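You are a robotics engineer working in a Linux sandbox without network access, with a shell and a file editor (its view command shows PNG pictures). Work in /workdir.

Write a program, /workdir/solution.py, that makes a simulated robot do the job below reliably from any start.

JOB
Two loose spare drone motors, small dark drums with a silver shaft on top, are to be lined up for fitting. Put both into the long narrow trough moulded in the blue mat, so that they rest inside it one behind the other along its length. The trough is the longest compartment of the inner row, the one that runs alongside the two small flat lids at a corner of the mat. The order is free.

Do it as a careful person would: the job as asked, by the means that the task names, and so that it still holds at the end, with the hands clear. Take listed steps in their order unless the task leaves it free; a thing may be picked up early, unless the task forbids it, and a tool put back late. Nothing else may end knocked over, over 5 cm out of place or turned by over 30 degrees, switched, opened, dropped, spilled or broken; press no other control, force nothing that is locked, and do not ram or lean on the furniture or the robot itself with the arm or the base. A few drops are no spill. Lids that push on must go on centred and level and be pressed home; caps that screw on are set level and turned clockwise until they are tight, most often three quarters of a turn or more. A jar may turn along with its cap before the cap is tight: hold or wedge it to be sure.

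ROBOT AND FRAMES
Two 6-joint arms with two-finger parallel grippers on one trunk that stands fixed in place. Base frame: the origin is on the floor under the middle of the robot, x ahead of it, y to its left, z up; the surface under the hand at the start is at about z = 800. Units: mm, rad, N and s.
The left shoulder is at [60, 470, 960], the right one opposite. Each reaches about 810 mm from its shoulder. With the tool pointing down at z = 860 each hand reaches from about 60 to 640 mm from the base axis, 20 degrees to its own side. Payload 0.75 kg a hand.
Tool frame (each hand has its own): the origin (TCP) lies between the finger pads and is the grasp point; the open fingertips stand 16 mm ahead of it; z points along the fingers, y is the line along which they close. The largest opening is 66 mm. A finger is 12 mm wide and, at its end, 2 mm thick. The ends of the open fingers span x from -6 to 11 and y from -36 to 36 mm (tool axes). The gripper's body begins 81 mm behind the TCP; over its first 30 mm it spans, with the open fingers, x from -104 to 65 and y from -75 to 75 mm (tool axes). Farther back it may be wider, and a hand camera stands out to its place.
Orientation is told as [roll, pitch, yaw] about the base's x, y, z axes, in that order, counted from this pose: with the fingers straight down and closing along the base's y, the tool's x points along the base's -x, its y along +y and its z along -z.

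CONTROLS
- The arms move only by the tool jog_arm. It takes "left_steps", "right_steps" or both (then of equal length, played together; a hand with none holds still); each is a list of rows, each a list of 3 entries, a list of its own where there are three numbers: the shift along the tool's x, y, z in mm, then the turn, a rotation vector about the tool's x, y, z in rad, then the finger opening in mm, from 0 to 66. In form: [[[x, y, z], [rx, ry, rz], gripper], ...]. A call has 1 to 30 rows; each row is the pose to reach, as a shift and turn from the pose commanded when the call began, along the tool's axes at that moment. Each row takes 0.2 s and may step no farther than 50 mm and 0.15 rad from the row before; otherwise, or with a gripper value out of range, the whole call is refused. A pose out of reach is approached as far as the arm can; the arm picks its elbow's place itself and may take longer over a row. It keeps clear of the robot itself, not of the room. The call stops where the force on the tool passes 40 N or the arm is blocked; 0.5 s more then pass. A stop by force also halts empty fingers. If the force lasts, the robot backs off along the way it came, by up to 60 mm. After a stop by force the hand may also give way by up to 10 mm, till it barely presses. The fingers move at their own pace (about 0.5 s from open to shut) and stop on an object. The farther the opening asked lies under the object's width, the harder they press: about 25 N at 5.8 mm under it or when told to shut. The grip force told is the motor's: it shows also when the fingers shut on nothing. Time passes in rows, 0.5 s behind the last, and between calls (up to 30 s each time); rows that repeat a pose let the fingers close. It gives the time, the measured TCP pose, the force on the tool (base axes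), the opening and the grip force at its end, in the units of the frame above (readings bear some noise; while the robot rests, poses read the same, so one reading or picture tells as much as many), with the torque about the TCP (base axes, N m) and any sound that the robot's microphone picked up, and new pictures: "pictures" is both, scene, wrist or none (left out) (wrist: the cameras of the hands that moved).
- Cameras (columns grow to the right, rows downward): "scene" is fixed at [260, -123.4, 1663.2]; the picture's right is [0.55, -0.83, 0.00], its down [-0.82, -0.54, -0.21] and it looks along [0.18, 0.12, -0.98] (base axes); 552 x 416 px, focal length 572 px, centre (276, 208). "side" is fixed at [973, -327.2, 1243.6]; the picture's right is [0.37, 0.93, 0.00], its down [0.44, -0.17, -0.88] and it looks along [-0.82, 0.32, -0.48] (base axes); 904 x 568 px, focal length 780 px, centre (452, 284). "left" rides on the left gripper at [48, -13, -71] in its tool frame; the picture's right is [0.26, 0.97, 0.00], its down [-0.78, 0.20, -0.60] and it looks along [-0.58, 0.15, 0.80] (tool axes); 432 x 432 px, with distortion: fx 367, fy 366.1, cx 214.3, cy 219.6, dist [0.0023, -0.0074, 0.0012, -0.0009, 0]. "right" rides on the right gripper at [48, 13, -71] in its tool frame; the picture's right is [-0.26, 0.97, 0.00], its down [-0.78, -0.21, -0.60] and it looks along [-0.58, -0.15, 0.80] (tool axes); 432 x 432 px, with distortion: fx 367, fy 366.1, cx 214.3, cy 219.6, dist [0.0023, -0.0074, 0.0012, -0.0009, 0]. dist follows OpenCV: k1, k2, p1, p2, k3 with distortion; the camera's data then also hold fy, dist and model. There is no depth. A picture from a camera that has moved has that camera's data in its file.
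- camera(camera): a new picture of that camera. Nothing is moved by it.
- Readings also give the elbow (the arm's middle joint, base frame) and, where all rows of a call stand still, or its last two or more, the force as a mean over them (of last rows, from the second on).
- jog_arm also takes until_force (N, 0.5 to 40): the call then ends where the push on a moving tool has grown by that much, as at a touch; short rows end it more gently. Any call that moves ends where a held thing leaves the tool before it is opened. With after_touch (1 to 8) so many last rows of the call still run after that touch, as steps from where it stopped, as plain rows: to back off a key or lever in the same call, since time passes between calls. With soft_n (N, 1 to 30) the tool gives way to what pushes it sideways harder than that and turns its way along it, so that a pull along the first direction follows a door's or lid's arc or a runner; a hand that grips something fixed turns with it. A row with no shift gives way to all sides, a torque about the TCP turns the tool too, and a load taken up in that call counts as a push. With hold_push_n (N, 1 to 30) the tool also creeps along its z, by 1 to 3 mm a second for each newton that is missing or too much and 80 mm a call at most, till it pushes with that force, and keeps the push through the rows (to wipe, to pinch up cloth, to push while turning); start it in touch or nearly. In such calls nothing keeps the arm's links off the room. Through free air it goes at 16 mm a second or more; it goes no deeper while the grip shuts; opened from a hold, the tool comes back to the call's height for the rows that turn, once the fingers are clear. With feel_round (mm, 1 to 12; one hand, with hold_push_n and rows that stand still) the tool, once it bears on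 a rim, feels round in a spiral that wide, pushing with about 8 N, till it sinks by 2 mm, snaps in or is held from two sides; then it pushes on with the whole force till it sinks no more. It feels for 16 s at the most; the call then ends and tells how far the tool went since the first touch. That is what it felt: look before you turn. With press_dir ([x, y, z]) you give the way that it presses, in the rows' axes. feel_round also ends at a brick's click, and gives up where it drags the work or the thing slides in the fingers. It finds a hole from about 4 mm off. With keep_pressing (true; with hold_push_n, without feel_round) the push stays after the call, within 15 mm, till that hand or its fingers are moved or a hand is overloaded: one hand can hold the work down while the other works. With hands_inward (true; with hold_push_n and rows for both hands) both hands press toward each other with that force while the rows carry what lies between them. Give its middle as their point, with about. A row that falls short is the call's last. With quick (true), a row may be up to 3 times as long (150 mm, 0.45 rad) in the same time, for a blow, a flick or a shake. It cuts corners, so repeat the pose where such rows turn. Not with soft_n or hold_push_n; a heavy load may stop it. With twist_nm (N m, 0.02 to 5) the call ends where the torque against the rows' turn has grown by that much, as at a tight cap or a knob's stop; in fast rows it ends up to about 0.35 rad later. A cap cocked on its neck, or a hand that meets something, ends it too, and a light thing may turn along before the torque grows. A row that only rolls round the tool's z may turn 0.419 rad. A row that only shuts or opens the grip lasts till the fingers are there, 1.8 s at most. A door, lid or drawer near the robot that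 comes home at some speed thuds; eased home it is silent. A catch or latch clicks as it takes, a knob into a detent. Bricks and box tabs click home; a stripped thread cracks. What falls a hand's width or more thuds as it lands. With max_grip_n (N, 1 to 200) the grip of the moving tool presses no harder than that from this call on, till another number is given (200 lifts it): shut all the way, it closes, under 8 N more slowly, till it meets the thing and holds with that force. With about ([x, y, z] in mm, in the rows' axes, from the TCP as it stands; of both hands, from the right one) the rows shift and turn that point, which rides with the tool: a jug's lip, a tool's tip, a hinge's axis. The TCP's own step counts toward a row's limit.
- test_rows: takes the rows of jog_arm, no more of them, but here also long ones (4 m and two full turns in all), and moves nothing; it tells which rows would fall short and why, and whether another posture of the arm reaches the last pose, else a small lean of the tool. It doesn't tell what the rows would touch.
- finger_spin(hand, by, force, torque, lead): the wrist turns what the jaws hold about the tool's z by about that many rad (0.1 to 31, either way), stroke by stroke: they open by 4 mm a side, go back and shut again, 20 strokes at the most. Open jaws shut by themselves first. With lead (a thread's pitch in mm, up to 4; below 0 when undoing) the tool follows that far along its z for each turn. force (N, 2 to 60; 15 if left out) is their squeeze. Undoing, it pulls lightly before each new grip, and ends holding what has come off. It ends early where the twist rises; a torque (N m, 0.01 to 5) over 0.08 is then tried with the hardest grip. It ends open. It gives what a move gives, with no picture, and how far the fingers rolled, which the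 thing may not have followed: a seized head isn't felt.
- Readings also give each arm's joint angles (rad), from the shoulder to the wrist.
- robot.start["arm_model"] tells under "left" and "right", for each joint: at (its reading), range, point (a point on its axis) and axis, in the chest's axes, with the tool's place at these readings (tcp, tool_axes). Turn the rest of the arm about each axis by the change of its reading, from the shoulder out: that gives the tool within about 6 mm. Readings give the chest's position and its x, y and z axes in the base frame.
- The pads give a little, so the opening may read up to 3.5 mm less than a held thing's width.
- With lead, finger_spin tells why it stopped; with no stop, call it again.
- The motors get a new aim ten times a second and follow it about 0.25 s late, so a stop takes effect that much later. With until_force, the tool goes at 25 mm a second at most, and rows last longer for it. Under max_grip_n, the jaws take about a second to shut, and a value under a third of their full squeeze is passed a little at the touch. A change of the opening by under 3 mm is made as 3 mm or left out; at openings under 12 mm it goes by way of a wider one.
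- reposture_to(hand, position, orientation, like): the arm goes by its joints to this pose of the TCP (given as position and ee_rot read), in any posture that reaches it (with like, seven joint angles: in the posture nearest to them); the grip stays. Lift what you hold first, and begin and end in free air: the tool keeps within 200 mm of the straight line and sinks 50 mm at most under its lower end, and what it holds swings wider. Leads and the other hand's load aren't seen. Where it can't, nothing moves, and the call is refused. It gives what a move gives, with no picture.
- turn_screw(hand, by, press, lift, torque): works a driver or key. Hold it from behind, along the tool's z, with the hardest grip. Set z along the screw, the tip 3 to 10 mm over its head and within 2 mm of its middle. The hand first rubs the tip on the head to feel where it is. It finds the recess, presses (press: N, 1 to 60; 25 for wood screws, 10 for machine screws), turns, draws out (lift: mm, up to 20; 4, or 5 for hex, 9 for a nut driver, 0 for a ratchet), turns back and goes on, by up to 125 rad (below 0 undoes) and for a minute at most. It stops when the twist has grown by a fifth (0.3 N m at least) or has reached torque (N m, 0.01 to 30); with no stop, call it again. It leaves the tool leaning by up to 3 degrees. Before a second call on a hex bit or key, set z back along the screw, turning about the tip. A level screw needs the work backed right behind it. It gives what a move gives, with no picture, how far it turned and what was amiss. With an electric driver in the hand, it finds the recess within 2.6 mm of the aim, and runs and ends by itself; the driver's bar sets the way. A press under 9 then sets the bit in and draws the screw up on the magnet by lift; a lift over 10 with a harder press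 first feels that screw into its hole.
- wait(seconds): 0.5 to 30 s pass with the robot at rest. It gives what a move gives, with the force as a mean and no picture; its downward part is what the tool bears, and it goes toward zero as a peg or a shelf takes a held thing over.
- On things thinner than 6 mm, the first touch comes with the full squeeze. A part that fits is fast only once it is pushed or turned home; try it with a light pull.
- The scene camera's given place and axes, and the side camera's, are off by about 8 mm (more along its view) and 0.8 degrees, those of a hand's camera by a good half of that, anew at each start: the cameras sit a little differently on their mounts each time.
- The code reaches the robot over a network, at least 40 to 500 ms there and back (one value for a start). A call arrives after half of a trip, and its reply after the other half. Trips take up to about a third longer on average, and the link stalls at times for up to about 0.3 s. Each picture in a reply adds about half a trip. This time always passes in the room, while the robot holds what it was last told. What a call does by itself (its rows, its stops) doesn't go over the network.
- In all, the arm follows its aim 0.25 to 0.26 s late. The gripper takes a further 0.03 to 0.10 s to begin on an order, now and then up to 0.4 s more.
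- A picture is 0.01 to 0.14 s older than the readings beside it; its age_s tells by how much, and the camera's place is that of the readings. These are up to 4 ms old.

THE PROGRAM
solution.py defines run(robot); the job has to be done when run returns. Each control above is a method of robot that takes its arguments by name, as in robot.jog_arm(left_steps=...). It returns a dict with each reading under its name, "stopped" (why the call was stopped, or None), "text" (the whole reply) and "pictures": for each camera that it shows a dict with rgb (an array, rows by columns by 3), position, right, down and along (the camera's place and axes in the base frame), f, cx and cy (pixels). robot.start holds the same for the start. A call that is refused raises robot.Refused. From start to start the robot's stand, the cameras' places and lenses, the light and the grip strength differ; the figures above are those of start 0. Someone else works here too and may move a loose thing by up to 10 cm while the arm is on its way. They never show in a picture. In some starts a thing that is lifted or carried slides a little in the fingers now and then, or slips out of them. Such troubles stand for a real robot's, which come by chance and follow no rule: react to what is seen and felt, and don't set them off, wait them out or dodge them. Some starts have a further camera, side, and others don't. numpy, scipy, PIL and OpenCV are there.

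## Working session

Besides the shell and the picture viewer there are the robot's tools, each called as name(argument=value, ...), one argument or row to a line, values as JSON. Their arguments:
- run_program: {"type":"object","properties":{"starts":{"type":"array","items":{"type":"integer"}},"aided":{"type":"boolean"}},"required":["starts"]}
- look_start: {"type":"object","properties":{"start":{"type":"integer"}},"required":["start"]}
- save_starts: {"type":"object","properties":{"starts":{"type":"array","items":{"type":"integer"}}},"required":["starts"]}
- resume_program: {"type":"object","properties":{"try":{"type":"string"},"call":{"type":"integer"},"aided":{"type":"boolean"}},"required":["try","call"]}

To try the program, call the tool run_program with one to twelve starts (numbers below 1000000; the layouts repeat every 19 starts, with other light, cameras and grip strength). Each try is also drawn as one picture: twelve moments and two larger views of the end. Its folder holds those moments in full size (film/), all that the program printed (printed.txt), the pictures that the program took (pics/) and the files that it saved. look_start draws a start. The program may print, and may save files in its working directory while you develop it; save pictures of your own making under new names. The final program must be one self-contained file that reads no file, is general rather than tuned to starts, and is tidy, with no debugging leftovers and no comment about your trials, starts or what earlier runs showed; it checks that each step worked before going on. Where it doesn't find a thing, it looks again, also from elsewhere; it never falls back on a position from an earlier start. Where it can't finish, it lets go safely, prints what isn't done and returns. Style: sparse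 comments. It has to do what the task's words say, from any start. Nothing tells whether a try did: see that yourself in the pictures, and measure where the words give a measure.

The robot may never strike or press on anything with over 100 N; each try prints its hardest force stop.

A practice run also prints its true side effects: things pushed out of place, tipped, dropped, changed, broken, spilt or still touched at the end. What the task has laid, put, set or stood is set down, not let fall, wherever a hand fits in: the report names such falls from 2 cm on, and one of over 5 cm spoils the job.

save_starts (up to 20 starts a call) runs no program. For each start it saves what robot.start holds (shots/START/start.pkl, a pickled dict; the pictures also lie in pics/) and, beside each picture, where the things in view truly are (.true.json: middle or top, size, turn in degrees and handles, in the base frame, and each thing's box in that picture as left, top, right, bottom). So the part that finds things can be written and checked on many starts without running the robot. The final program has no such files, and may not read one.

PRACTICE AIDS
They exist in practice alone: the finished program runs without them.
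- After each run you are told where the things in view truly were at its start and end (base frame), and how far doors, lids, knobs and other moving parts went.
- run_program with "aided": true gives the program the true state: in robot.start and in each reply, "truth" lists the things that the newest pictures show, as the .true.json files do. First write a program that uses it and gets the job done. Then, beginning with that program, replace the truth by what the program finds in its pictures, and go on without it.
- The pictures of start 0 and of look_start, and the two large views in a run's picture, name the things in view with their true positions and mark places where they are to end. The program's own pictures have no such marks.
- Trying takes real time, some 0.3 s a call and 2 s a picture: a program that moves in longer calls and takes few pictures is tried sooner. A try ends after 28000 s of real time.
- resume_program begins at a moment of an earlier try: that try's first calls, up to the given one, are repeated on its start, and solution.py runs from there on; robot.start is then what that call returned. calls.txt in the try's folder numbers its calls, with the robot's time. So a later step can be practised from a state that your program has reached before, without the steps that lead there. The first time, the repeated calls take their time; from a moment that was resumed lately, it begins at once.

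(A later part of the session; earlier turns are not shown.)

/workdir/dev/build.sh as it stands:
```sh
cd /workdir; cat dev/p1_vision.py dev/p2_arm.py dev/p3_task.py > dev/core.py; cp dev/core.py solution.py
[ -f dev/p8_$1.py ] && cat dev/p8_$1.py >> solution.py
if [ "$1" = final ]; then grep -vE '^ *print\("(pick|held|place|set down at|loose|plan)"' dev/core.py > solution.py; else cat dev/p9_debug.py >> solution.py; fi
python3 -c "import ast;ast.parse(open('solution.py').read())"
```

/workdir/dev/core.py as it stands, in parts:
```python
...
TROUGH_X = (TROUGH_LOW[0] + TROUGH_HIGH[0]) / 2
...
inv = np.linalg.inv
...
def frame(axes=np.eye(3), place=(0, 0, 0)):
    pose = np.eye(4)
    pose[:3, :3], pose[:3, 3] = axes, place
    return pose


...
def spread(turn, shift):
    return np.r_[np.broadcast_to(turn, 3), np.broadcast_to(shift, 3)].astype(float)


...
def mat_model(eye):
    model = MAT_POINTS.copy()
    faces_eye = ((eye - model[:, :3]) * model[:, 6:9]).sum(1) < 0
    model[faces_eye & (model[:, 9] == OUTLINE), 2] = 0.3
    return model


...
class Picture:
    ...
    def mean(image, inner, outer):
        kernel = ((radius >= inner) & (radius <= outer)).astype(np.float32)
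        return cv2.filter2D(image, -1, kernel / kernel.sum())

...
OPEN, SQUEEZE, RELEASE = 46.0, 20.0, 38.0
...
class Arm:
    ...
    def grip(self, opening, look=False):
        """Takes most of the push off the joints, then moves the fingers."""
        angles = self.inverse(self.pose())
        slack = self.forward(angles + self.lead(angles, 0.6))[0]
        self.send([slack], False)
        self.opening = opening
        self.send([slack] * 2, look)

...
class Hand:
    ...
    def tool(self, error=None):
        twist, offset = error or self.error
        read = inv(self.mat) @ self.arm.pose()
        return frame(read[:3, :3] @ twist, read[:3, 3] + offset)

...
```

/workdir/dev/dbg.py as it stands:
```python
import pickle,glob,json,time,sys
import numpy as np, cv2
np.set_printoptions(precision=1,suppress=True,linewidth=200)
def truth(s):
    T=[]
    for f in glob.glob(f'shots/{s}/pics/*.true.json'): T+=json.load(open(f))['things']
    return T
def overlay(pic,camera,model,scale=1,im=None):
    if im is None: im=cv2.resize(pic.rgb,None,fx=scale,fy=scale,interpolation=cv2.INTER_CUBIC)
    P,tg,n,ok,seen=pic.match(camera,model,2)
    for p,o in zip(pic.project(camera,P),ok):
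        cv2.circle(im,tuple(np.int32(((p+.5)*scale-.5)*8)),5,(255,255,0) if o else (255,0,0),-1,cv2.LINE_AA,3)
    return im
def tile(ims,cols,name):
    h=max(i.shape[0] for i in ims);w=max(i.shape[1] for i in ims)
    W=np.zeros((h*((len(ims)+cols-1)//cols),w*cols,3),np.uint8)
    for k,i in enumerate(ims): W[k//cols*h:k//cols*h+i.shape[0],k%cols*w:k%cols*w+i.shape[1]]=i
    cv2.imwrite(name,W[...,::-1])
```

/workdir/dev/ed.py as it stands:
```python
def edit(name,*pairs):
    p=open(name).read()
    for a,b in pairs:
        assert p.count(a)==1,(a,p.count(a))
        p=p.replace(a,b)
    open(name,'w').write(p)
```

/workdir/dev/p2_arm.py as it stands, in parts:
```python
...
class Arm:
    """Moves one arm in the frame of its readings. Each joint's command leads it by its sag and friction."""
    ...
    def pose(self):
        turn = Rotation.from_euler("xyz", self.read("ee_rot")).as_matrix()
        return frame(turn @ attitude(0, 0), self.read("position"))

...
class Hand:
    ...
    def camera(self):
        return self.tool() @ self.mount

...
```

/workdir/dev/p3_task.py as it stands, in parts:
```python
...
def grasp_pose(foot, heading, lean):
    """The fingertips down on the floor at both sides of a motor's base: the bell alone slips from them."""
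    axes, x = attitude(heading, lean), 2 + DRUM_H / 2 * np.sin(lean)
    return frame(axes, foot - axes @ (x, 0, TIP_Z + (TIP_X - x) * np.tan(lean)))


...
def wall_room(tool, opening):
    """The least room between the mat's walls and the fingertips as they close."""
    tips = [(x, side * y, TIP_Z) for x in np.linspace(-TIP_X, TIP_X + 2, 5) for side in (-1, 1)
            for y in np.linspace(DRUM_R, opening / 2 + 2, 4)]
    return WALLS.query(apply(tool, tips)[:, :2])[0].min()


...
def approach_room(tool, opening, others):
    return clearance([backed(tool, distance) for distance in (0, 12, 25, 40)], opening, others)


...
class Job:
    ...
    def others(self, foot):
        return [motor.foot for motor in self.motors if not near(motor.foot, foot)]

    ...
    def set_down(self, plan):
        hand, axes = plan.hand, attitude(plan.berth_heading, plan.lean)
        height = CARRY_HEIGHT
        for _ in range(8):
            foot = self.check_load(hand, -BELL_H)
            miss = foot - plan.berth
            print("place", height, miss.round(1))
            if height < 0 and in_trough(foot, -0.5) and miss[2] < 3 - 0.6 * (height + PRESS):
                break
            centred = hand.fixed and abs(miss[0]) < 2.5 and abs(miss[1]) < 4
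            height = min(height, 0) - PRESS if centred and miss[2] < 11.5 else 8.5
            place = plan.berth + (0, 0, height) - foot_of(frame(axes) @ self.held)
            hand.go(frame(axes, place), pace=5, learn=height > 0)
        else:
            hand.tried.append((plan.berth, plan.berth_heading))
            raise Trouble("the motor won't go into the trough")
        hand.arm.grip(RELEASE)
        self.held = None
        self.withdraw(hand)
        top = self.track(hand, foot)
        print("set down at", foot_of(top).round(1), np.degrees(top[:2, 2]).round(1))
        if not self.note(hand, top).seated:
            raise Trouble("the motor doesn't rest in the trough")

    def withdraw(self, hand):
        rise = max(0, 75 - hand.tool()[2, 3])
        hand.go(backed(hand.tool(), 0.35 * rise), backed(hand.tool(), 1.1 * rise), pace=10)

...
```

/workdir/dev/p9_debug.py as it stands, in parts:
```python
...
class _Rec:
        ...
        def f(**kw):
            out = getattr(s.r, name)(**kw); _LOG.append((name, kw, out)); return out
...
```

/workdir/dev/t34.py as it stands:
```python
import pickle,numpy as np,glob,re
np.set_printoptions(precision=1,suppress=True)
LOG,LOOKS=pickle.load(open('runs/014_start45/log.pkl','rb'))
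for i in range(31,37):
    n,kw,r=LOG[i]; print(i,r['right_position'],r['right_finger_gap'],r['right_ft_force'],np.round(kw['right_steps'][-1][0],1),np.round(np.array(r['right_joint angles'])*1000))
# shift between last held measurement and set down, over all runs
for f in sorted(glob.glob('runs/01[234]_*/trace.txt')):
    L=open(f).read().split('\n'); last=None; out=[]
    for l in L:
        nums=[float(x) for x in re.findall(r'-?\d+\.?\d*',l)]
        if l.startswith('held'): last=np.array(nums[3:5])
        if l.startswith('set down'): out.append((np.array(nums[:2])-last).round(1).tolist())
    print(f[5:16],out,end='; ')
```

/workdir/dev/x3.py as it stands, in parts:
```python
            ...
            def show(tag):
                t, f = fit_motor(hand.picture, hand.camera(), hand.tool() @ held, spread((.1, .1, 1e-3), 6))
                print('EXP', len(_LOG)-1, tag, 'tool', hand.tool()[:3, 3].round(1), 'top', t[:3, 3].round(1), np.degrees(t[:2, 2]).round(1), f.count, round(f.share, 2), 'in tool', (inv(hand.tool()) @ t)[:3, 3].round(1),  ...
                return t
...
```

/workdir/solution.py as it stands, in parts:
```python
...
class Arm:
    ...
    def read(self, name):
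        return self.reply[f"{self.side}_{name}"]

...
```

```bash
cd /workdir; python3 - <<'E'
import sys; sys.path.insert(0,'dev')
from ed import edit
edit('dev/p3_task.py',
('''        hand.arm.grip(RELEASE)
        self.held = None
        self.withdraw(hand)
''','''        roomy = wall_room(hand.tool(), OPEN) > 2.5 and approach_room(hand.tool(), OPEN, self.others(foot)) > 4
        hand.arm.grip(OPEN if roomy else RELEASE)
        self.held = None
        self.withdraw(hand)
'''))
E
sh dev/build.sh; python3 - <<'E'
import sys; sys.path.insert(0,'/workdir/dev')
from core import *
for y,o in ((73,132),(121,73),(132,73),(145,194),(194,73)):
  for h in (12,-12):
    t=grasp_pose(np.array([TROUGH_X,y,2.]),np.radians(h),np.radians(25))
    print(y,h,round(wall_room(t,OPEN),1),round(approach_room(t,OPEN,[np.array([TROUGH_X,o,2.])]),1))
E
```

```text
73 12 0.1 14.0
73 -12 0.3 10.4
121 12 0.7 0.4
121 -12 3.4 3.6
132 12 3.4 10.4
132 -12 3.4 14.0
145 12 3.4 4.4
145 -12 0.7 1.2
194 12 0.3 64.5
194 -12 0.1 72.7
```

run_program(
  starts=[19,45,44,34],
)

```text
start 19: the program ran to its end; ended at 94 s after 32 calls; force stops 0; side effects: none; picture: runs/015_start19/film.png
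truly, at the start (base frame, mm): spare motor middle [440.0, -40.0, 804.0], turned -90.0 degrees; long mat tray top [536.0, -92.0, 802.0], turned -90.0 degrees; spare motor middle [460.0, -110.0, 804.0], turned -90.0 degrees; spare motor's bell middle [440.0, -40.0, 813.0], turned to -0.0 degrees (shut 0.0, open 360.0); spare motor's bell middle [460.0, -110.0, 813.0], turned to -0.0 degrees (shut 0.0, open 360.0); outer screw box lid middle [579.0, -39.0, 807.0], turned to -0.0 degrees (shut 0.0, open 150.0); silicone work mat middle [447.0, -225.0, 803.0], turned -90.0 degrees; inner screw box lid middle [579.0, -115.0, 807.0], turned to -0.0 degrees (shut 0.0, open 150.0); black wire of the yellow pack middle [668.0, 85.0, 817.0]; plug of the yellow pack middle [665.0, 137.0, 809.0], turned 0.0 degrees; battery pack middle [665.0, 10.0, 824.0], turned -90.0 degrees; red wire of the yellow pack middle [677.0, 85.0, 817.0]; pitch stick middle [714.0, 186.0, 863.0], turned to 0.0 degrees (shut -25.0, open 25.0); plug of the red pack middle [660.0, -73.0, 809.0], turned 0.0 degrees; pitch gimbal middle [714.0, 186.0, 839.0], turned to -0.0 degrees (shut -25.0, open 25.0); throttle stick middle [703.0, 274.0, 861.0], turned to -25.0 degrees (shut -25.0, open 25.0)
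truly, at the end (base frame, mm): spare motor middle [536.0, -151.0, 804.0], turned -84.0 degrees; long mat tray top [537.0, -92.0, 802.0], turned -90.0 degrees; spare motor middle [537.0, -93.0, 804.0], turned -91.0 degrees; silicone work mat middle [448.0, -225.0, 803.0], turned -90.0 degrees; spare motor's bell middle [536.0, -151.0, 813.0], turned to -6.2 degrees (shut 0.0, open 360.0); circuit board middle [650.0, -360.0, 806.0], turned -82.0 degrees; brass insert middle [645.0, -480.0, 822.0], slid to 0.0 (shut 0.0, open 5.0); circuit board middle [650.0, -410.0, 806.0], turned -90.0 degrees; nut driver middle [650.0, 429.0, 815.0], turned 175.0 degrees; printed camera mount middle [645.0, -480.0, 812.0], turned -90.0 degrees; spare motor's bell middle [537.0, -93.0, 813.0], turned to 0.2 degrees (shut 0.0, open 360.0); inner screw box lid middle [579.0, -114.0, 807.0], turned to -0.0 degrees (shut 0.0, open 150.0); battery pack middle [660.0, -200.0, 824.0], turned -90.0 degrees; throttle stick middle [703.0, 274.0, 861.0], turned to -25.0 degrees (shut -25.0, open 25.0)
truly, parts that move: spare motor's bell turns from 0 (shut) to 360 (open) degrees: -0 at the start, -0 to -0 on the way, -0 at the end; spare motor's bell turns from 0 (shut) to 360 (open) degrees: -0 at the start, -0 to -0 on the way, -0 at the end; outer screw box lid turns from 0 (shut) to 150 (open) degrees: -0 at the start, -0 to -0 on the way, -0 at the end; inner screw box lid turns from 0 (shut) to 150 (open) degrees: -0 at the start, -0 to -0 on the way, -0 at the end; pitch stick turns from -25 (shut) to 25 (open) degrees: 0 at the start, 0 to 0 on the way, 0 at the end; pitch gimbal turns from -25 (shut) to 25 (open) degrees: -0 at the start, -0 to -0 on the way, -0 at the end; throttle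 stick turns from -25 (shut) to 25 (open) degrees: -25 at the start, -25 to -25 on the way, -25 at the end; spare motor's bell turns from 0 (shut) to 360 (open) degrees: 0.2 at the start, 0.2 to 0.2 on the way, 0.2 at the end
Both motors rest in the trough.

start 45: the program ran to its end; ended at 80 s after 32 calls; force stops 0; side effects: none; picture: runs/015_start45/film.png
truly, at the start (base frame, mm): spare motor middle [440.0, 10.0, 804.0], turned -90.0 degrees; long mat tray top [536.0, -42.0, 802.0], turned -90.0 degrees; spare motor middle [460.0, -60.0, 804.0], turned -90.0 degrees; spare motor's bell middle [440.0, 10.0, 813.0], turned to -0.0 degrees (shut 0.0, open 360.0); silicone work mat middle [447.0, -175.0, 803.0], turned -90.0 degrees; spare motor's bell middle [460.0, -60.0, 813.0], turned to -0.0 degrees (shut 0.0, open 360.0); outer screw box lid middle [579.0, 11.0, 807.0], turned to -0.0 degrees (shut 0.0, open 150.0); inner screw box lid middle [579.0, -65.0, 807.0], turned to -0.0 degrees (shut 0.0, open 150.0); battery pack middle [660.0, -150.0, 824.0], turned -90.0 degrees; battery pack middle [665.0, 60.0, 824.0], turned -90.0 degrees; black wire of the yellow pack middle [668.0, 135.0, 817.0]; black wire of the red pack middle [663.0, -75.0, 817.0]; circuit board middle [650.0, -310.0, 806.0], turned -82.0 degrees; red wire of the yellow pack middle [677.0, 135.0, 817.0]; plug of the yellow pack middle [665.0, 187.0, 809.0], turned 0.0 degrees; red wire of the red pack middle [672.0, -75.0, 817.0]
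truly, at the end (base frame, mm): spare motor middle [537.0, -50.0, 804.0], turned -90.0 degrees; long mat tray top [537.0, -42.0, 802.0], turned -90.0 degrees; spare motor middle [539.0, -99.0, 804.0], turned -91.0 degrees; silicone work mat middle [448.0, -175.0, 803.0], turned -90.0 degrees; brass insert middle [645.0, -430.0, 822.0], slid to 0.0 (shut 0.0, open 5.0); printed camera mount middle [645.0, -430.0, 812.0], turned -90.0 degrees; circuit board middle [650.0, -360.0, 806.0], turned -90.0 degrees; spare motor's bell middle [539.0, -99.0, 813.0], turned to -0.1 degrees (shut 0.0, open 360.0); circuit board middle [650.0, -310.0, 806.0], turned -82.0 degrees; throttle stick middle [703.0, 324.0, 861.0], turned to -25.0 degrees (shut -25.0, open 25.0)
truly, parts that move: spare motor's bell turns from 0 (shut) to 360 (open) degrees: -0 at the start, -0 to -0 on the way, -0 at the end; spare motor's bell turns from 0 (shut) to 360 (open) degrees: -0 at the start, -0 to 0.1 on the way, 0.1 at the end; outer screw box lid turns from 0 (shut) to 150 (open) degrees: -0 at the start, -0 to -0 on the way, -0 at the end; inner screw box lid turns from 0 (shut) to 150 (open) degrees: -0 at the start, -0 to -0 on the way, -0 at the end; throttle stick turns from -25 (shut) to 25 (open) degrees: -25 at the start, -25 to -25 on the way, -25 at the end; spare motor's bell turns from 0 (shut) to 360 (open) degrees: 0.1 at the start, 0.1 to 0.1 on the way, 0.1 at the end; spare motor's bell turns from 0 (shut) to 360 (open) degrees: 0.1 at the start, 0.1 to 0.1 on the way, 0.1 at the end; spare motor's bell turns from 0 (shut) to 360 (open) degrees: 0.1 at the start, 0.1 to 0.1 on the way, 0.1 at the end
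Both motors rest in the trough.

start 44: the program ran to its end; ended at 120 s after 45 calls; force stops 0; side effects: none; picture: runs/015_start44/film.png
truly, at the start (base frame, mm): spare motor middle [440.0, -40.0, 804.0], turned -90.0 degrees; long mat tray top [537.0, -92.0, 802.0], turned -90.0 degrees; spare motor middle [460.0, -110.0, 804.0], turned -90.0 degrees; spare motor's bell middle [440.0, -40.0, 813.0], turned to -0.0 degrees (shut 0.0, open 360.0); silicone work mat middle [448.0, -225.0, 803.0], turned -90.0 degrees; spare motor's bell middle [460.0, -110.0, 813.0], turned to -0.0 degrees (shut 0.0, open 360.0); inner screw box lid middle [579.0, -114.0, 807.0], turned to -0.0 degrees (shut 0.0, open 150.0); outer screw box lid middle [579.0, -39.0, 807.0], turned to -0.0 degrees (shut 0.0, open 150.0); battery pack middle [660.0, -200.0, 824.0], turned -90.0 degrees; black wire of the red pack middle [663.0, -125.0, 817.0]; red wire of the red pack middle [672.0, -125.0, 817.0]; plug of the red pack middle [660.0, -73.0, 809.0], turned 0.0 degrees; battery pack middle [665.0, 10.0, 824.0], turned -90.0 degrees; black wire of the yellow pack middle [668.0, 85.0, 817.0]; plug of the yellow pack middle [665.0, 137.0, 809.0], turned 0.0 degrees; red wire of the yellow pack middle [677.0, 85.0, 817.0]
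truly, at the end (base frame, mm): spare motor middle [536.0, -90.0, 804.0], turned -91.0 degrees; long mat tray top [537.0, -92.0, 802.0], turned -90.0 degrees; spare motor middle [539.0, -150.0, 804.0], turned -74.0 degrees; silicone work mat middle [448.0, -225.0, 803.0], turned -90.0 degrees; spare motor's bell middle [539.0, -150.0, 813.0], turned to 2.6 degrees (shut 0.0, open 360.0); circuit board middle [650.0, -360.0, 806.0], turned -82.0 degrees; circuit board middle [650.0, -410.0, 806.0], turned -90.0 degrees; brass insert middle [645.0, -480.0, 822.0], slid to 0.0 (shut 0.0, open 5.0); printed camera mount middle [645.0, -480.0, 812.0], turned -90.0 degrees; spare motor's bell middle [536.0, -90.0, 813.0], turned to 1.0 degrees (shut 0.0, open 360.0); inner screw box lid middle [579.0, -114.0, 807.0], turned to -0.0 degrees (shut 0.0, open 150.0); battery pack middle [660.0, -200.0, 824.0], turned -90.0 degrees
truly, parts that move: spare motor's bell turns from 0 (shut) to 360 (open) degrees: -0 at the start, -0 to 0.1 on the way, 0.1 at the end; spare motor's bell turns from 0 (shut) to 360 (open) degrees: -0 at the start, -0.9 to -0 on the way, -0.9 at the end; inner screw box lid turns from 0 (shut) to 150 (open) degrees: -0 at the start, -0 to -0 on the way, -0 at the end; outer screw box lid turns from 0 (shut) to 150 (open) degrees: -0 at the start, -0 to -0 on the way, -0 at the end; throttle stick turns from -25 (shut) to 25 (open) degrees: -25 at the start, -25 to -25 on the way, -25 at the end; spare motor's bell turns from 0 (shut) to 360 (open) degrees: -1.8 at the start, -1.8 to -1.8 on the way, -1.8 at the end; spare motor's bell turns from 0 (shut) to 360 (open) degrees: 2.6 at the start, 2.6 to 2.6 on the way, 2.6 at the end; spare motor's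 bell turns from 0 (shut) to 360 (open) degrees: 2.6 at the start, 2.6 to 2.6 on the way, 2.6 at the end
Trouble: the right arm was stopped: stopped in row 8 (right hand): the
Both motors rest in the trough.

start 34: the program ran to its end; ended at 109 s after 38 calls; force stops 0; side effects: none; picture: runs/015_start34/film.png
truly, at the start (base frame, mm): spare motor middle [440.0, 10.0, 804.0], turned -90.0 degrees; long mat tray top [536.0, -42.0, 802.0], turned -90.0 degrees; spare motor middle [460.0, -60.0, 804.0], turned -90.0 degrees; silicone work mat middle [447.0, -175.0, 803.0], turned -90.0 degrees; spare motor's bell middle [460.0, -60.0, 813.0], turned to -0.0 degrees (shut 0.0, open 360.0); spare motor's bell middle [440.0, 10.0, 813.0], turned to -0.0 degrees (shut 0.0, open 360.0); inner screw box lid middle [579.0, -65.0, 807.0], turned to -0.0 degrees (shut 0.0, open 150.0); outer screw box lid middle [579.0, 11.0, 807.0], turned to -0.0 degrees (shut 0.0, open 150.0); battery pack middle [660.0, -150.0, 824.0], turned -90.0 degrees; circuit board middle [650.0, -310.0, 806.0], turned -82.0 degrees; black wire of the red pack middle [663.0, -75.0, 817.0]; circuit board middle [650.0, -360.0, 806.0], turned -90.0 degrees; red wire of the red pack middle [672.0, -75.0, 817.0]; battery pack middle [665.0, 60.0, 824.0], turned -90.0 degrees; black wire of the yellow pack middle [668.0, 135.0, 817.0]; brass insert middle [645.0, -430.0, 822.0], slid to 0.0 (shut 0.0, open 5.0)
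truly, at the end (base frame, mm): spare motor middle [536.0, -41.0, 804.0], turned -90.0 degrees; long mat tray top [537.0, -42.0, 802.0], turned -90.0 degrees; spare motor middle [537.0, -99.0, 804.0], turned -99.0 degrees; silicone work mat middle [448.0, -175.0, 803.0], turned -90.0 degrees; brass insert middle [645.0, -430.0, 822.0], slid to 0.0 (shut 0.0, open 5.0); printed camera mount middle [645.0, -430.0, 812.0], turned -90.0 degrees; circuit board middle [650.0, -360.0, 806.0], turned -90.0 degrees; circuit board middle [650.0, -310.0, 806.0], turned -82.0 degrees; spare motor's bell middle [537.0, -99.0, 813.0], turned to 4.0 degrees (shut 0.0, open 360.0); nut driver middle [650.0, 479.0, 815.0], turned 175.0 degrees; throttle stick middle [703.0, 324.0, 861.0], turned to -25.0 degrees (shut -25.0, open 25.0)
truly, parts that move: spare motor's bell turns from 0 (shut) to 360 (open) degrees: -0 at the start, -0 to -0 on the way, -0 at the end; spare motor's bell turns from 0 (shut) to 360 (open) degrees: -0 at the start, -0 to 0.4 on the way, 0.4 at the end; inner screw box lid turns from 0 (shut) to 150 (open) degrees: -0 at the start, -0 to -0 on the way, -0 at the end; outer screw box lid turns from 0 (shut) to 150 (open) degrees: -0 at the start, -0 to -0 on the way, -0 at the end; brass insert slides from 0 (shut) to 5 (open) mm: 0 at the start, 0 to 0 on the way, 0 at the end; throttle stick turns from -25 (shut) to 25 (open) degrees: -25 at the start, -25 to -25 on the way, -25 at the end; spare motor's bell turns from 0 (shut) to 360 (open) degrees: 0 at the start, 0 to 0 on the way, 0 at the end; spare motor's bell turns from 0 (shut) to 360 (open) degrees: -0 at the start, -0 to -0 on the way, -0 at the end
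Trouble: the motor isn't where it was.
Both motors rest in the trough.
```

```bash
cd /workdir; python3 dev/t34.py | tail -n1 >/dev/null; grep -h -B9 "set down" runs/015_*/trace.txt | grep "^held\|^set down" | cut -c1-70 | grep -B1 "^set"| grep -v "^--"; sh dev/build.sh final; wc -l solution.py; awk 'length>120' solution.py; grep -n "#\|open(\|pickle\|truth" solution.py; python3 -m pyflakes solution.py 2>&1 | head; python3 - <<'E'
import ast,re
src=open('/workdir/solution.py').read()
names=set()
for n in ast.walk(ast.parse(src)):
    if isinstance(n,(ast.FunctionDef,ast.ClassDef)): names.add(n.name)
    if isinstance(n,ast.Name) and isinstance(n.ctx,ast.Store): names.add(n.id)
    if isinstance(n,ast.Attribute) and isinstance(n.ctx,ast.Store): names.add(n.attr)
    if isinstance(n,ast.arg): names.add(n.arg)
print('used once:',[n for n in names if len(re.findall(r'\b'+n+r'\b',src))<2])
E
sed -n '/def pick/,/def see_load/p;/def set_down/,$p' solution.py
```

```text
held [ 1.5 -0.   0.4] [ 89.7 132.9   3.2] [-0.3 -0.6] 3.2
set down at [ 89.8 132.5   3.5] [-1.2  0.1]
held [0.6 0.1 0.8] [88.3 73.9  2.8] [-0.6  0.3] 3.1
set down at [88.6 74.3  3.5] [-1.4 -0.8]
held [-0.  -0.   0.8] [89.4 75.8  2.5] [ 0.2 -0.4] 3.2
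set down at [89.9 76.6  2.3] [-1.2  0.3]
held [-0.3 -0.1  1.3] [ 89.9 134.7   2.3] [-0.8 -0.5] 2.9
set down at [ 89.8 134.7   2. ] [-0.9  0.3]
held [ 2.5  0.2 -0.5] [90.7 74.5  2.9] [0.9 0.3] 3.8
set down at [91.  75.1  3.5] [-0.2  0.3]
held [1.2 0.  0.8] [ 88.6 131.1   2.9] [0.1 0.1] 2.9
set down at [ 88.7 134.7   3.4] [-0.8  0.7]
held [ 0.5 -0.   0.1] [90.5 76.   3.2] [ 0.2 -0.3] 3.8
set down at [91.  75.9  3.2] [-0.1  0.4]
held [ 1.1 -0.1  2.1] [ 89.6 132.7   2.8] [ 0.5 -0.6] 1.5
set down at [ 90.1 125.2   2.5] [-0.1  0.3]
946 solution.py
20:TIP_X, TIP_Z = 6.0, 16.0  # the fingertips' lower corner, in the tool's frame
23:# axis square to the edge, place on it, height, side of the lighter face, kind, stretches
94:# An edge model has a row for each point: place, tangent, way to the lighter side, kind.
247:        beyond = sample(self.blue, line[:, 12:] + 3 * normals[:, None]) > 0.5  # a rim's brink mirrors the mat
487:        # the true tool against its reading: as seen from high up, and as seen last
492:        self.blind = 0  # how often it has failed to make out the mat
493:        self.tried = []  # places and headings that it avoids using again
569:# shift across the trough, place along it and cost: the lids' tabs narrow it at two places
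693:        self.held = None  # the gripped motor's top in the tool's frame
694:        self.motors = []  # the last one seen comes first
python3.13: No module named pyflakes
used once: ['run']
    def pick(self, plan):
        """Grips the motor, unless a close look shows that it rests in the trough already."""
        hand, foot = plan.hand, plan.foot
        hand.arm.opening = plan.opening
        heights, presses = [90, 42, 10], [-PRESS, -PRESS, -2 * PRESS]
        while heights:
            height = heights.pop(0)
            goal = grasp_pose(foot, plan.heading, plan.lean)
            if approach_room(goal, plan.opening, self.others(foot)) < 1:
                raise Trouble("the other motor is in the way")
            if height < 0:
                hand.tried.append((foot, plan.heading))
            hand.go(backed(goal, height) if height > 0 else shifted(goal, (0, 0, height)),
                    pace=25 if height > 40 else 8, learn=height > 0)
            top = self.track(hand, foot)
            self.note(hand, top)
            self.look_round(hand)
            foot, seated = self.note(hand, top)
            if seated and height < 90:
                return self.withdraw(hand)
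            held = inv(hand.tool()) @ top
            miss = apply(inv(hand.tool()), grasp_pose(foot, plan.heading, plan.lean)[:3, 3])
            astride = abs(miss[0]) < 4 and abs(miss[1]) < 5
            if height < 0 and astride and grip_depth(held) > 1.8:
                self.held = held
                self.forget(foot)
                hand.arm.grip(SQUEEZE, look=True)
                hand.look()
                return self.check_load(hand)
            if presses and not heights:
                heights = [10] * (not astride) + [presses.pop(0)]
        raise Trouble("the fingers won't settle round the motor")

    def see_load(self, hand):
    def set_down(self, plan):
        hand, axes = plan.hand, attitude(plan.berth_heading, plan.lean)
        height = CARRY_HEIGHT
        for _ in range(8):
            foot = self.check_load(hand, -BELL_H)
            miss = foot - plan.berth
            if height < 0 and in_trough(foot, -0.5) and miss[2] < 3 - 0.6 * (height + PRESS):
                break
            centred = hand.fixed and abs(miss[0]) < 2.5 and abs(miss[1]) < 4
            height = min(height, 0) - PRESS if centred and miss[2] < 11.5 else 8.5
            place = plan.berth + (0, 0, height) - foot_of(frame(axes) @ self.held)
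            hand.go(frame(axes, place), pace=5, learn=height > 0)
        else:
            hand.tried.append((plan.berth, plan.berth_heading))
            raise Trouble("the motor won't go into the trough")
        roomy = wall_room(hand.tool(), OPEN) > 2.5 and approach_room(hand.tool(), OPEN, self.others(foot)) > 4
        hand.arm.grip(OPEN if roomy else RELEASE)
        self.held = None
        self.withdraw(hand)
        top = self.track(hand, foot)
        if not self.note(hand, top).seated:
            raise Trouble("the motor doesn't rest in the trough")

    def withdraw(self, hand):
        rise = max(0, 75 - hand.tool()[2, 3])
        hand.go(backed(hand.tool(), 0.35 * rise), backed(hand.tool(), 1.1 * rise), pace=10)

    def recover(self):
        """Puts down what the working hand holds, draws it back and looks what lies there."""
        hand = self.active
        if hand is None:
            return
        if self.held is not None:
            hand.arm.send([hand.arm.aim], look=True)
            hand.look()
            if hand.gripping():
                ground = CARRY_HEIGHT if self.see_load(hand) is None else FLOOR
                height = foot_of(hand.tool() @ self.held)[2] - ground
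                if height > 2:
                    hand.go(shifted(hand.tool(), (0, 0, -height - 1)), pace=5, look=False, learn=False)
                hand.arm.grip(RELEASE)
        self.held = None
        hand.arm.opening = max(hand.arm.opening, RELEASE)
        self.withdraw(hand)
        self.look_round(hand)

    def step(self):
        """Does the next thing that needs doing; tells whether the job is seen to be done."""
        if len(self.motors) < 2 or self.seated() == 2:
            self.search()
            if self.seated() == 2:
                self.clear_hands()
                return True
        plan = self.plan()
        if plan.hand is not self.active:
            self.take_up(plan.hand)
            return False
        foot = self.pick(plan)
        if foot is not None:
            self.carry(plan, foot)
            self.set_down(plan)
        return False


def run(robot):
    job = Job(robot)

    def persist(action):
        for _ in range(3):
            try:
                return action()
            except (Trouble, robot.Refused) as trouble:
                print(f"Trouble: {trouble}.")

    for _ in range(24):
        try:
            if job.step():
                print("Both motors rest in the trough.")
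                return
        except (Trouble, robot.Refused) as trouble:
            print(f"Trouble: {trouble}.")
            persist(job.recover)
    persist(job.clear_hands)
    print(f"Not done: {job.seated()} of the 2 motors are known to rest in the trough.")
```

```bash
cd /workdir; cat > dev/t35.py <<'E'
import pickle,numpy as np,glob,re,sys
np.set_printoptions(precision=1,suppress=True)
for run in ('015_start34','015_start44','015_start19'):
    LOG,LOOKS=pickle.load(open(f'runs/{run}/log.pkl','rb'))
    rel=[i for i in range(2,len(LOG)) if LOG[i][0]=='jog_arm' and LOG[i-1][0]=='jog_arm' and 'right_steps' in LOG[i][1] and 'right_steps' in LOG[i-1][1] and LOG[i][1]['right_steps'][-1][2]>30 and LOG[i-1][1]['right_steps'][-1][2]<25]
    i0=rel[0 if run.endswith('19') else -1]; print(run)
    for i in range(i0-2,i0+2):
        n,kw,r=LOG[i]; print(' ',i,r['right_position'],np.degrees(r['right_ee_rot']),r['right_finger_gap'],r['right_ft_force'],np.round(kw['right_steps'][-1][0],1))
    print('   ',[np.round(s[0],0).tolist() for s in kw['right_steps']][:6])
    for L in LOOKS:
        if L['call'] in (i0-2,i0+1): print('   look',L['call'],L['ok'],L['error'][1])
E
python3 dev/t35.py; ls runs/015_start34/pics | tail -5; ls runs/015_start34/film
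```

```text
015_start34
  33 [535.4, -38.4, 822.6] [  3.4 -22.8  10.7] 26.0 [-7.8, -7.2, 5.7] [6.8 4.  9.9]
  34 [535.4, -38.4, 822.8] [  3.3 -22.7  10.7] 26.0 [-2.9, -3.4, 2.1] [-5.8  2.1 -8.1]
  35 [535.2, -38.2, 822.8] [  3.4 -22.7  10.7] 38.1 [-9.1, -8.9, 0.9] [-0.  0. -0.]
  36 [513.2, -41.5, 880.4] [  3.6 -23.1  11.1] 38.1 [18.3, 17.7, -4.0] [ -9.1   5.8 -79.5]
    [[-10.0, 4.0, -29.0], [-10.0, 5.0, -38.0], [-10.0, 5.0, -46.0], [-10.0, 5.0, -55.0], [-9.0, 5.0, -63.0], [-9.0, 6.0, -71.0]]
   look 33 True [11.1 13.2 -3. ]
   look 36 True [11.  13.  -3.1]
015_start44
  40 [538.0, -91.1, 819.6] [  0.6 -15.1  10.6] 26.1 [0.3, 1.1, 7.6] [ 9.6  1.2 14.2]
  41 [538.1, -91.1, 819.7] [  0.6 -15.1  10.7] 26.1 [-4.0, -3.8, 0.7] [-4.6  1.2 -9.5]
  42 [538.1, -91.1, 819.9] [  0.5 -15.1  10.7] 46.1 [-9.0, -7.8, -2.0] [-0.  0.  0.]
  43 [520.4, -93.8, 879.2] [  0.3 -15.1  10.7] 46.1 [20.5, 18.3, -2.4] [ -3.5   2.9 -79.7]
    [[-6.0, 4.0, -29.0], [-6.0, 4.0, -39.0], [-5.0, 3.0, -47.0], [-5.0, 3.0, -55.0], [-4.0, 3.0, -63.0], [-4.0, 3.0, -72.0]]
   look 40 True [-1.2 -5.8  0.5]
   look 43 True [-1.3 -2.3  0.6]
015_start19
  14 [537.2, -83.0, 823.6] [ -0.6 -19.8  14.4] 26.2 [3.1, 3.4, 10.9] [ 6.3  4.6 10.5]
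  15 [537.0, -82.9, 823.8] [ -0.8 -19.9  14.4] 26.2 [-10.0, -11.0, 1.0] [-5.7  0.4 -9.3]
  16 [536.9, -83.3, 823.8] [ -0.7 -19.7  14.3] 38.4 [-12.6, -12.3, 1.8] [ 0. -0.  0.]
  17 [520.1, -85.8, 882.7] [ -0.8 -19.7  14.6] 38.4 [18.3, 17.4, -2.7] [-10.6   0.4 -78.9]
    [[-9.0, 1.0, -28.0], [-9.0, 1.0, -38.0], [-9.0, 1.0, -46.0], [-10.0, 1.0, -54.0], [-10.0, 1.0, -63.0], [-10.0, 1.0, -71.0]]
   look 14 True [ 17.3 -13.4  -3.4]
   look 17 True [ 17.2 -13.6  -3.8]
048_right.png
052_right.json
052_right.png
055_scene.json
055_scene.png
00_0s.png
01_6s.png
02_18s.png
03_28s.png
04_36s.png
05_48s.png
06_54s.png
07_69s.png
08_82s.png
09_93s.png
10_109s.png
11_109s.png
```

```bash
cd /workdir; sed -i "s/for run in .*/for run in ('015_start45','014_start45'):/" dev/t35.py; python3 dev/t35.py; cat dev/show.py | head -20; grep -n "" runs/015_start45/trace.txt | tail -14 | cut -c1-170
```

```text
015_start45
  27 [538.4, -42.4, 824.4] [ -5.3 -28.9  15.8] 26.2 [1.3, 2.5, 7.9] [ 8.4  0.8 12.4]
  28 [538.6, -42.3, 824.4] [ -5.3 -29.   15.9] 26.2 [1.5, -0.2, 1.9] [-6.   0.3 -7.6]
  29 [538.6, -42.5, 824.3] [ -5.3 -29.   15.9] 38.4 [-0.1, 0.0, 0.8] [0. 0. 0.]
  30 [510.7, -46.7, 877.8] [ -5.5 -29.1  16.2] 38.4 [16.3, 17.3, -3.1] [-10.4  -2.3 -77.3]
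    [[-11.0, 2.0, -28.0], [-11.0, 1.0, -37.0], [-11.0, 1.0, -45.0], [-11.0, -0.0, -53.0], [-11.0, -1.0, -61.0], [-11.0, -2.0, -69.0]]
   look 27 True [ 6.3 14.3 -3. ]
   look 30 True [ 5.2  7.6 -3.6]
014_start45
  33 [539.7, -55.3, 822.3] [ -5.4 -26.6  15.8] 26.2 [3.8, 5.4, 8.0] [ 4.1 -0.5 11.4]
  34 [539.6, -55.6, 822.4] [ -5.5 -26.5  15.7] 26.2 [-4.3, -5.9, 1.8] [-7.1  0.8 -8.9]
  35 [538.6, -53.4, 822.2] [ -5.2 -26.6  15.6] 38.1 [5.7, 9.0, 2.7] [0. 0. 0.]
  36 [512.1, -56.8, 879.7] [ -5.  -27.   15.7] 38.4 [17.0, 17.9, -3.9] [ -8.7  -0.1 -78.6]
    [[-10.0, 4.0, -28.0], [-10.0, 3.0, -38.0], [-9.0, 2.0, -46.0], [-9.0, 2.0, -54.0], [-9.0, 1.0, -62.0], [-9.0, 1.0, -70.0]]
   look 33 True [ 5.6 13.9 -2.2]
   look 36 True [ 4.6  8.4 -3.2]
import sys; sys.path.insert(0,'dev')
from dbg import *
from core import *
run=sys.argv[1]; calls=[int(c) for c in sys.argv[2:]]
LOG,LOOKS=pickle.load(open(f'runs/{run}/log.pkl','rb'))
ims=[]
for c in calls:
    L=[l for l in LOOKS if l['call']==c]
    name,kw,out=LOG[c]
    side=L[0]['side'] if L else list(out['pictures'])[0]
    pic=Picture(out['pictures'][side])
    im=pic.rgb.copy()
    im=np.clip(255*(im/255.)**0.7,0,255).astype(np.uint8)
    if L:
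        for g,s,t in L[0]['tops']:
            if t is not None:
                m=motor_model((inv(t)@L[0]['camera'])[:3,3])
                for p in pic.project(L[0]['camera'],apply(t,m[::3,:3])): cv2.circle(im,tuple(np.int32(p+.5)),1,(255,255,0),-1)
    cv2.putText(im,f"{c} gap {out[side+'_finger_gap']}",(5,18),0,0.6,(255,255,255),2)
    ims.append(im)
61:   #26 t67.3 right by [-0.3 -3.9 -4.6] miss [ 1.  -0.1 -0.2] F [-15.8, -16.7, 1.5] gap 26.2 20.2
62:      look True offset [ 6.9 13.4 -4. ] twist [-3.   1.   4.2] tool [ 90.1 132.1  28.9] sag [2, -17, 5, -3, -3, 2]
63:held [ 1.1 -0.   2.4] [ 90.1 132.   10.1] [0.5 0.5] 1.3
64:place 8.5 [ 0.9 -0.   8.1]
65:   #27 t69.6 right by [ -0.8  -0.  -11.8] miss [ 1.  -0.4  3.3] F [1.3, 2.5, 7.9] gap 26.2 20.5
66:      look True offset [ 6.3 14.3 -3. ] twist [-3.8  1.2  4. ] tool [ 89.7 132.6  21.4] sag [2, -17, 5, -3, -3, 2]
67:held [ 1.1 -0.1  2.1] [ 89.6 132.7   2.8] [ 0.5 -0.6] 1.5
68:place -3.7 [0.3 0.7 0.8]
69:   #30 t74.8 right by [-27.   -6.1  52.2] miss [-0.9  1.9  1.3] F [16.3, 17.3, -3.1] gap 38.4 0.0
70:      look True offset [ 5.2  7.6 -3.6] twist [-2.7  1.6  4.2] tool [ 61.  121.1  74.2] sag [0, -18, 8, -3, -6, 2]
71:set down at [ 90.1 125.2   2.5] [-0.1  0.3]
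72:   #31 t79.9 right by [-210.7 -323.3  142.2] miss [-2.6 -1.7  5. ] F [10.9, 5.5, 2.4] gap 38.4 0.1
73:loose [Motor(foot=array([92.5, 77. ,  2. ]), seated=True), Motor(foot=array([ 90.5, 126. ,   2. ]), seated=True)]
74:Both motors rest in the trough.
```

```bash
cd /workdir; grep "look" runs/015_start45/trace.txt | cut -c1-90; cat > dev/t36.py <<'E'
import sys; sys.path.insert(0,'dev')
from core import *; from dbg import *
LOG,LOOKS=pickle.load(open('runs/015_start45/log.pkl','rb')); ims=[]
for L in LOOKS:
    if L['call'] in (25,27,30):
        pic=Picture(LOG[L['call']][2]['pictures'][L['side']]); cam=L['camera']
        im=np.clip(255*(pic.rgb/255.)**0.7,0,255).astype(np.uint8); im=cv2.resize(im,None,fx=1.3,fy=1.3)
        ims.append(overlay(pic,cam,mat_model(cam[:3,3]),1.3,im))
tile(ims,3,'/tmp/show.png')
E
python3 dev/t36.py
```

```text
      look True offset [ 2.8 14.8 -0.8] twist [-3.9  1.2  3.6] tool [-47.8  99.8 148.1] sa
      look True offset [ 3.1 12.5 -2.3] twist [-3.6  1.9  3.6] tool [-10.8 106.5 103.1] sa
      look True offset [ 4.2 10.8 -2.9] twist [-3.5  1.7  3.8] tool [  4.1 110.1  59.1] sa
      look True offset [ 4.7 10.3 -2.2] twist [-3.4  1.6  4.1] tool [ 10.  113.7  28.4] sa
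      look True offset [ 4.9  9.9 -2.5] twist [-3.4  1.4  4.2] tool [ 13.1 115.3  18.8] sa
      look True offset [ 4.1  9.7 -2. ] twist [-3.3  1.5  4.2] tool [ 12.6 115.1  19.3] sa
      look True offset [ 4.3 10.7 -1.8] twist [-3.5  1.6  4.1] tool [ 12.4 116.2  34.8] sa
      look True offset [ 4.7  9.5 -1.8] twist [-4.   0.7  3.9] tool [88.4 72.2 33.6] sag [
      look True offset [ 4.5  9.5 -1.4] twist [-4.4  0.7  3.8] tool [89.5 72.6 26.6] sag [
      look True offset [ 4.6  9.4 -1.2] twist [-4.4  0.8  3.8] tool [91.1 76.  19.6] sag [
      look True offset [ 3.8 10.7 -1.7] twist [-3.8  1.1  3.6] tool [74.4 75.8 79.6] sag [
      look True offset [ 4.7  9.7 -5.9] twist [-2.4  2.9  3.5] tool [-49.5 174.5  93.9] sa
      look True offset [ 5.7  8.6 -5.2] twist [-1.9  2.6  4. ] tool [-25.8 178.3  56.3] sa
      look True offset [ 7.   8.5 -5.3] twist [-1.7  2.3  4.3] tool [-11.6 182.6  27.7] sa
      look True offset [ 7.3  8.5 -5.3] twist [-1.6  2.2  4.4] tool [ -7.8 185.3  19.4] sa
      look True offset [ 4.7  7.  -3.7] twist [-2.1  2.4  4.3] tool [ -9.7 185.1  22.2] sa
      look True offset [ 4.2  7.5 -3.1] twist [-2.2  2.5  4.1] tool [-10.2 185.7  37.8] sa
      look True offset [ 7.  13.3 -3.7] twist [-2.8  1.1  4.2] tool [ 89.4 136.   34. ] sa
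      look True offset [ 6.9 13.4 -4. ] twist [-3.   1.   4.2] tool [ 90.1 132.1  28.9] sa
      look True offset [ 6.3 14.3 -3. ] twist [-3.8  1.2  4. ] tool [ 89.7 132.6  21.4] sa
      look True offset [ 5.2  7.6 -3.6] twist [-2.7  1.6  4.2] tool [ 61.  121.1  74.2] sa
```

View /tmp/show.png

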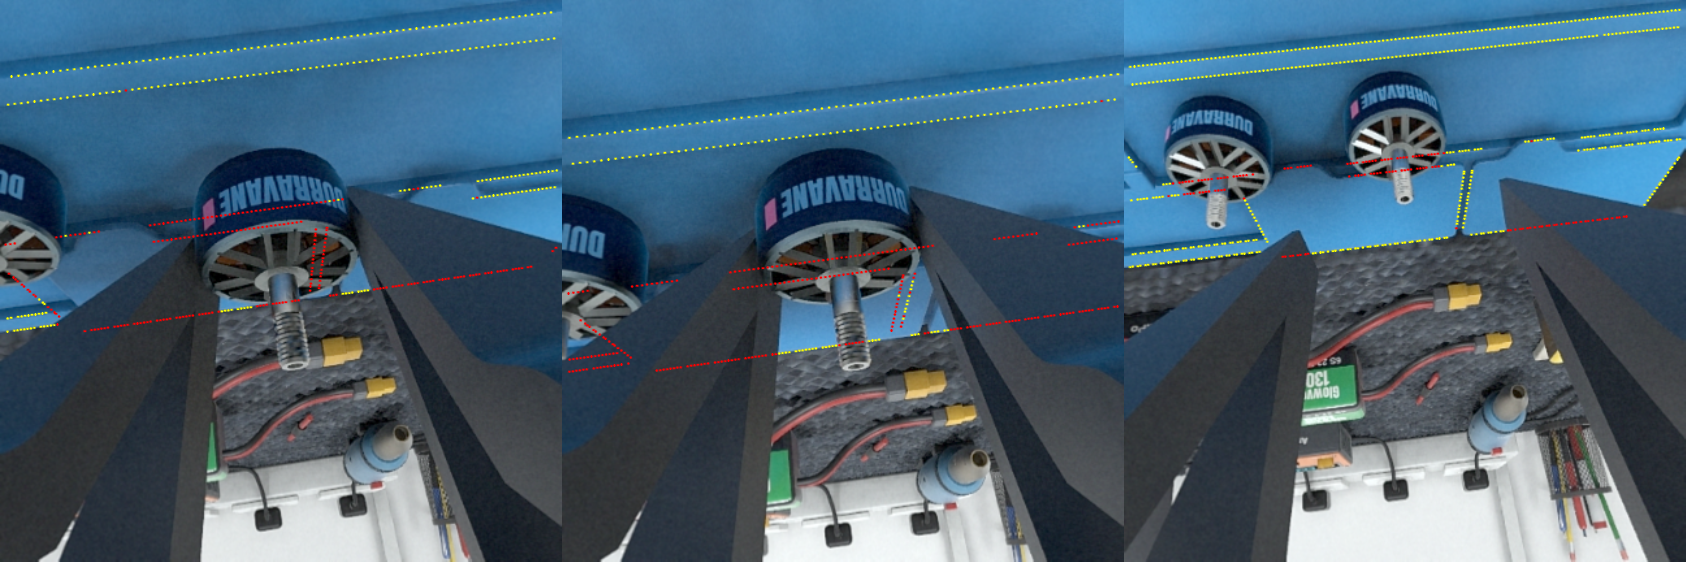

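```bash
cd /workdir; python3 - <<'E'
import sys; sys.path.insert(0,'dev')
from ed import edit
edit('dev/p3_task.py',
('''        roomy = wall_room(hand.tool(), OPEN) > 2.5 and approach_room(hand.tool(), OPEN, self.others(foot)) > 4
        hand.arm.grip(OPEN if roomy else RELEASE)
''','''        hand.arm.grip(RELEASE)
'''))
E
cp dev/p2_arm.py /tmp/p2_old.py; sh dev/build.sh
cat > dev/t37.py <<'E'
import sys; sys.path.insert(0,'dev')
from core import *; from dbg import *
from multiprocessing import Pool
cv2.setNumThreads(1)
class R: pass
def job(f):
    LOG,LOOKS=pickle.load(open(f,'rb')); r=R(); r.start=LOG[0][2]; res=[]
    anchors={}
    for L in LOOKS:
        side=L['side']; arm=Arm(r,side); arm.reply=LOG[L['call']][2]; read=inv(L['mat'])@arm.pose()
        pic=Picture(arm.reply['pictures'][side])
        if L['anchor'] is None: continue
        if L['anchor'] is L['error'] or np.allclose(L['anchor'][1],L['error'][1]): anchors[side]=L['anchor']; continue
        tw,off=anchors[side]; tool=frame(read[:3,:3]@tw,read[:3,3]+off); g=tool@L['mount']
        fit=pic.fit(g,mat_model(g[:3,3]),tool[:3,3],spread(0.012,2.5))
        t=fit.camera@inv(L['mount']); err=read[:3,:3].T@t[:3,:3],t[:3,3]-read[:3,3]
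        ok=fit.count>=80 and fit.share>0.7
        if fit.count>=220 and fit.share>0.8 and t[2,3]>50: anchors[side]=err
        res.append((f[5:-8],L['call'],side,t[:3,3],L['error'][1],err[1],L['ok'],ok,fit.count,fit.share))
    return res
with Pool(2) as p: A=p.map(job,sorted(glob.glob('runs/01[345]_*/log.pkl')))
pickle.dump(A,open('/tmp/anch.pkl','wb'))
old=[];new=[]
for res in A:
    for a,b in zip(res,res[1:]):
        if a[2]==b[2] and a[3][2]<30 and b[3][2]>60 and a[3][0]>75:
            old.append(a[4]-b[4]); new.append(a[5]-b[5])
old,new=np.array(old),np.array(new); np.set_printoptions(precision=2)
print(len(old),'old rms',np.sqrt((old**2).mean(0)),'max',np.abs(old).max(0),'new rms',np.sqrt((new**2).mean(0)),'max',np.abs(new).max(0))
F=sum(A,[]); print('nofix old',sum(not a[6] for a in F),'new',sum(not a[7] for a in F),'of',len(F))
hi=[a for a in F if a[3][2]>50]; print('high: n',len(hi),'max change',np.abs([a[4]-a[5] for a in hi]).max(0),'counts',np.percentile([a[8] for a in hi],[0,10,50]),'share',np.percentile([a[9] for a in hi],[0,10,50]))
for a in F:
    if np.abs(a[4]-a[5]).max()>2.5 and a[6] and a[7]: print(a[0],a[1],a[3].round(),a[4].round(1),a[5].round(1),a[8],round(a[9],2))
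E
time OMP_NUM_THREADS=1 python3 dev/t37.py
```

```text
54 old rms [0.49 1.6  0.54] max [1.19 6.67 1.25] new rms [0.78 1.13 0.68] max [2.08 3.66 1.65]
nofix old 6 new 4 of 698
high: n 237 max change [2.46 1.77 2.58] counts [190.  278.6 371. ] share [0.75 0.84 0.95]
013_start26 23 [46. 99. 19.] [-3.9 -7.8 -1.1] [ -3.1 -11.7  -1.9] 130 0.9
013_start26 24 [46. 99. 34.] [-3.3 -6.6 -1.5] [ -3.1 -12.4  -1.6] 142 0.95
013_start28 32 [ 92. 132.  21.] [ 4.6 -0.7  0.6] [ 4.9 -4.8  0.2] 249 0.91
013_start32 32 [ -3. 186.  18.] [-8.9  2.8 -1. ] [-4.4  5.2 -3.9] 220 0.83
013_start32 33 [ -3. 186.  33.] [-9.2  2.6 -1.1] [-5.4  4.8 -4.2] 211 0.8
013_start32 42 [  7. 178.  19.] [-8.7  3.7 -1.5] [-5.7  5.3 -3.5] 194 0.81
013_start32 43 [  8. 178.  32.] [-7.9  3.7 -2.4] [-5.1  5.6 -4.6] 197 0.86
013_start34 23 [ -5. 186.  18.] [12.3 13.5 -2.8] [15.6 14.8 -5.1] 235 0.89
013_start34 25 [ -5. 186.  36.] [12.2 12.6 -2.8] [15.4 14.6 -5.5] 241 0.9
013_start34 27 [-38. 176. 103.] [12.5 13.1 -3.7] [13.7 14.6 -6.2] 367 0.96
013_start34 28 [-19. 184.  55.] [13.4 13.7 -4.6] [15.9 15.4 -7.2] 338 0.97
013_start34 29 [ -6. 190.  25.] [13.9 14.5 -4.9] [18.1 16.7 -7.8] 300 0.97
013_start34 30 [ -2. 193.  16.] [13.4 14.2 -4.8] [17.7 16.4 -7.3] 279 0.95
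013_start34 32 [ -0. 194.  17.] [13.3 14.4 -4.9] [17.3 16.5 -7.5] 227 0.98
013_start34 33 [ -1. 193.  28.] [12.9 14.1 -5.3] [17.3 16.7 -8.6] 226 0.97
013_start34 36 [ 92. 135.  18.] [11.4  9.8 -3.6] [13.  13.6 -5.3] 230 0.94
014_start41 32 [ 90. 132.  26.] [4.3 6.1 1.5] [ 4.2 11.5  1.7] 217 0.9
014_start42 23 [ -1. 187.  19.] [-2.9  5.2 -2. ] [ 0.3  6.5 -3.8] 224 0.9
014_start42 24 [ -1. 187.  32.] [-4.3  3.8 -1.2] [-0.3  6.  -4.1] 224 0.85
014_start43 25 [ 12. 116.  20.] [-3.  -8.2 -1.3] [ -0.4 -12.5  -3. ] 149 0.81
014_start44 65 [ 88. 130.  25.] [-1.1 -5.9  0.1] [-1.2 -2.   0.2] 233 0.96
014_start45 17 [-61. 130.  35.] [ 2.8 14.7 -1.9] [ 4.  10.9 -2.6] 196 0.85
014_start45 27 [ -6. 188.  18.] [ 6.4  9.  -4.4] [ 9.4 10.5 -5.9] 293 0.85
014_start45 29 [ -5. 187.  18.] [ 4.3  9.1 -3.4] [ 8.9 10.8 -5.7] 221 0.88
014_start45 30 [ -5. 187.  32.] [ 4.1  8.3 -2.8] [ 8.5 10.6 -5.6] 184 0.77
014_start45 31 [ 89. 121.  36.] [ 6.5 13.6 -3. ] [ 6.2  7.8 -2.4] 241 0.92
014_start45 32 [ 89. 118.  29.] [ 6.  15.7 -2.7] [ 6.   9.9 -2.6] 213 0.98
014_start45 33 [ 91. 115.  20.] [ 5.6 13.9 -2.2] [ 5.8  9.9 -2.4] 192 0.99
014_start48 24 [ -4. 188.  32.] [10.6  3.7 -0.2] [13.1  5.  -2.1] 199 0.81
015_start34 29 [ -4. 188.  18.] [12.2 13.4 -2.9] [15.9 14.8 -5.3] 237 0.9
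015_start34 30 [ -5. 187.  30.] [11.9 12.9 -2.9] [15.3 14.8 -5.6] 217 0.85
015_start45 23 [ -5. 188.  20.] [ 4.7  7.  -3.7] [ 9.6  9.6 -6. ] 232 0.93
015_start45 24 [ -6. 188.  35.] [ 4.2  7.5 -3.1] [ 8.4  9.7 -5.9] 172 0.77
015_start45 25 [ 89. 130.  35.] [ 7.  13.3 -3.7] [ 6.6  7.5 -3.1] 273 0.95
015_start45 26 [ 90. 126.  29.] [ 6.9 13.4 -4. ] [ 6.5  7.1 -3.5] 237 0.94
015_start45 27 [ 90. 126.  21.] [ 6.3 14.3 -3. ] [ 6.5  7.5 -3.2] 195 0.98
real	3m1.154s
user	5m11.398s
sys	0m11.576s
```

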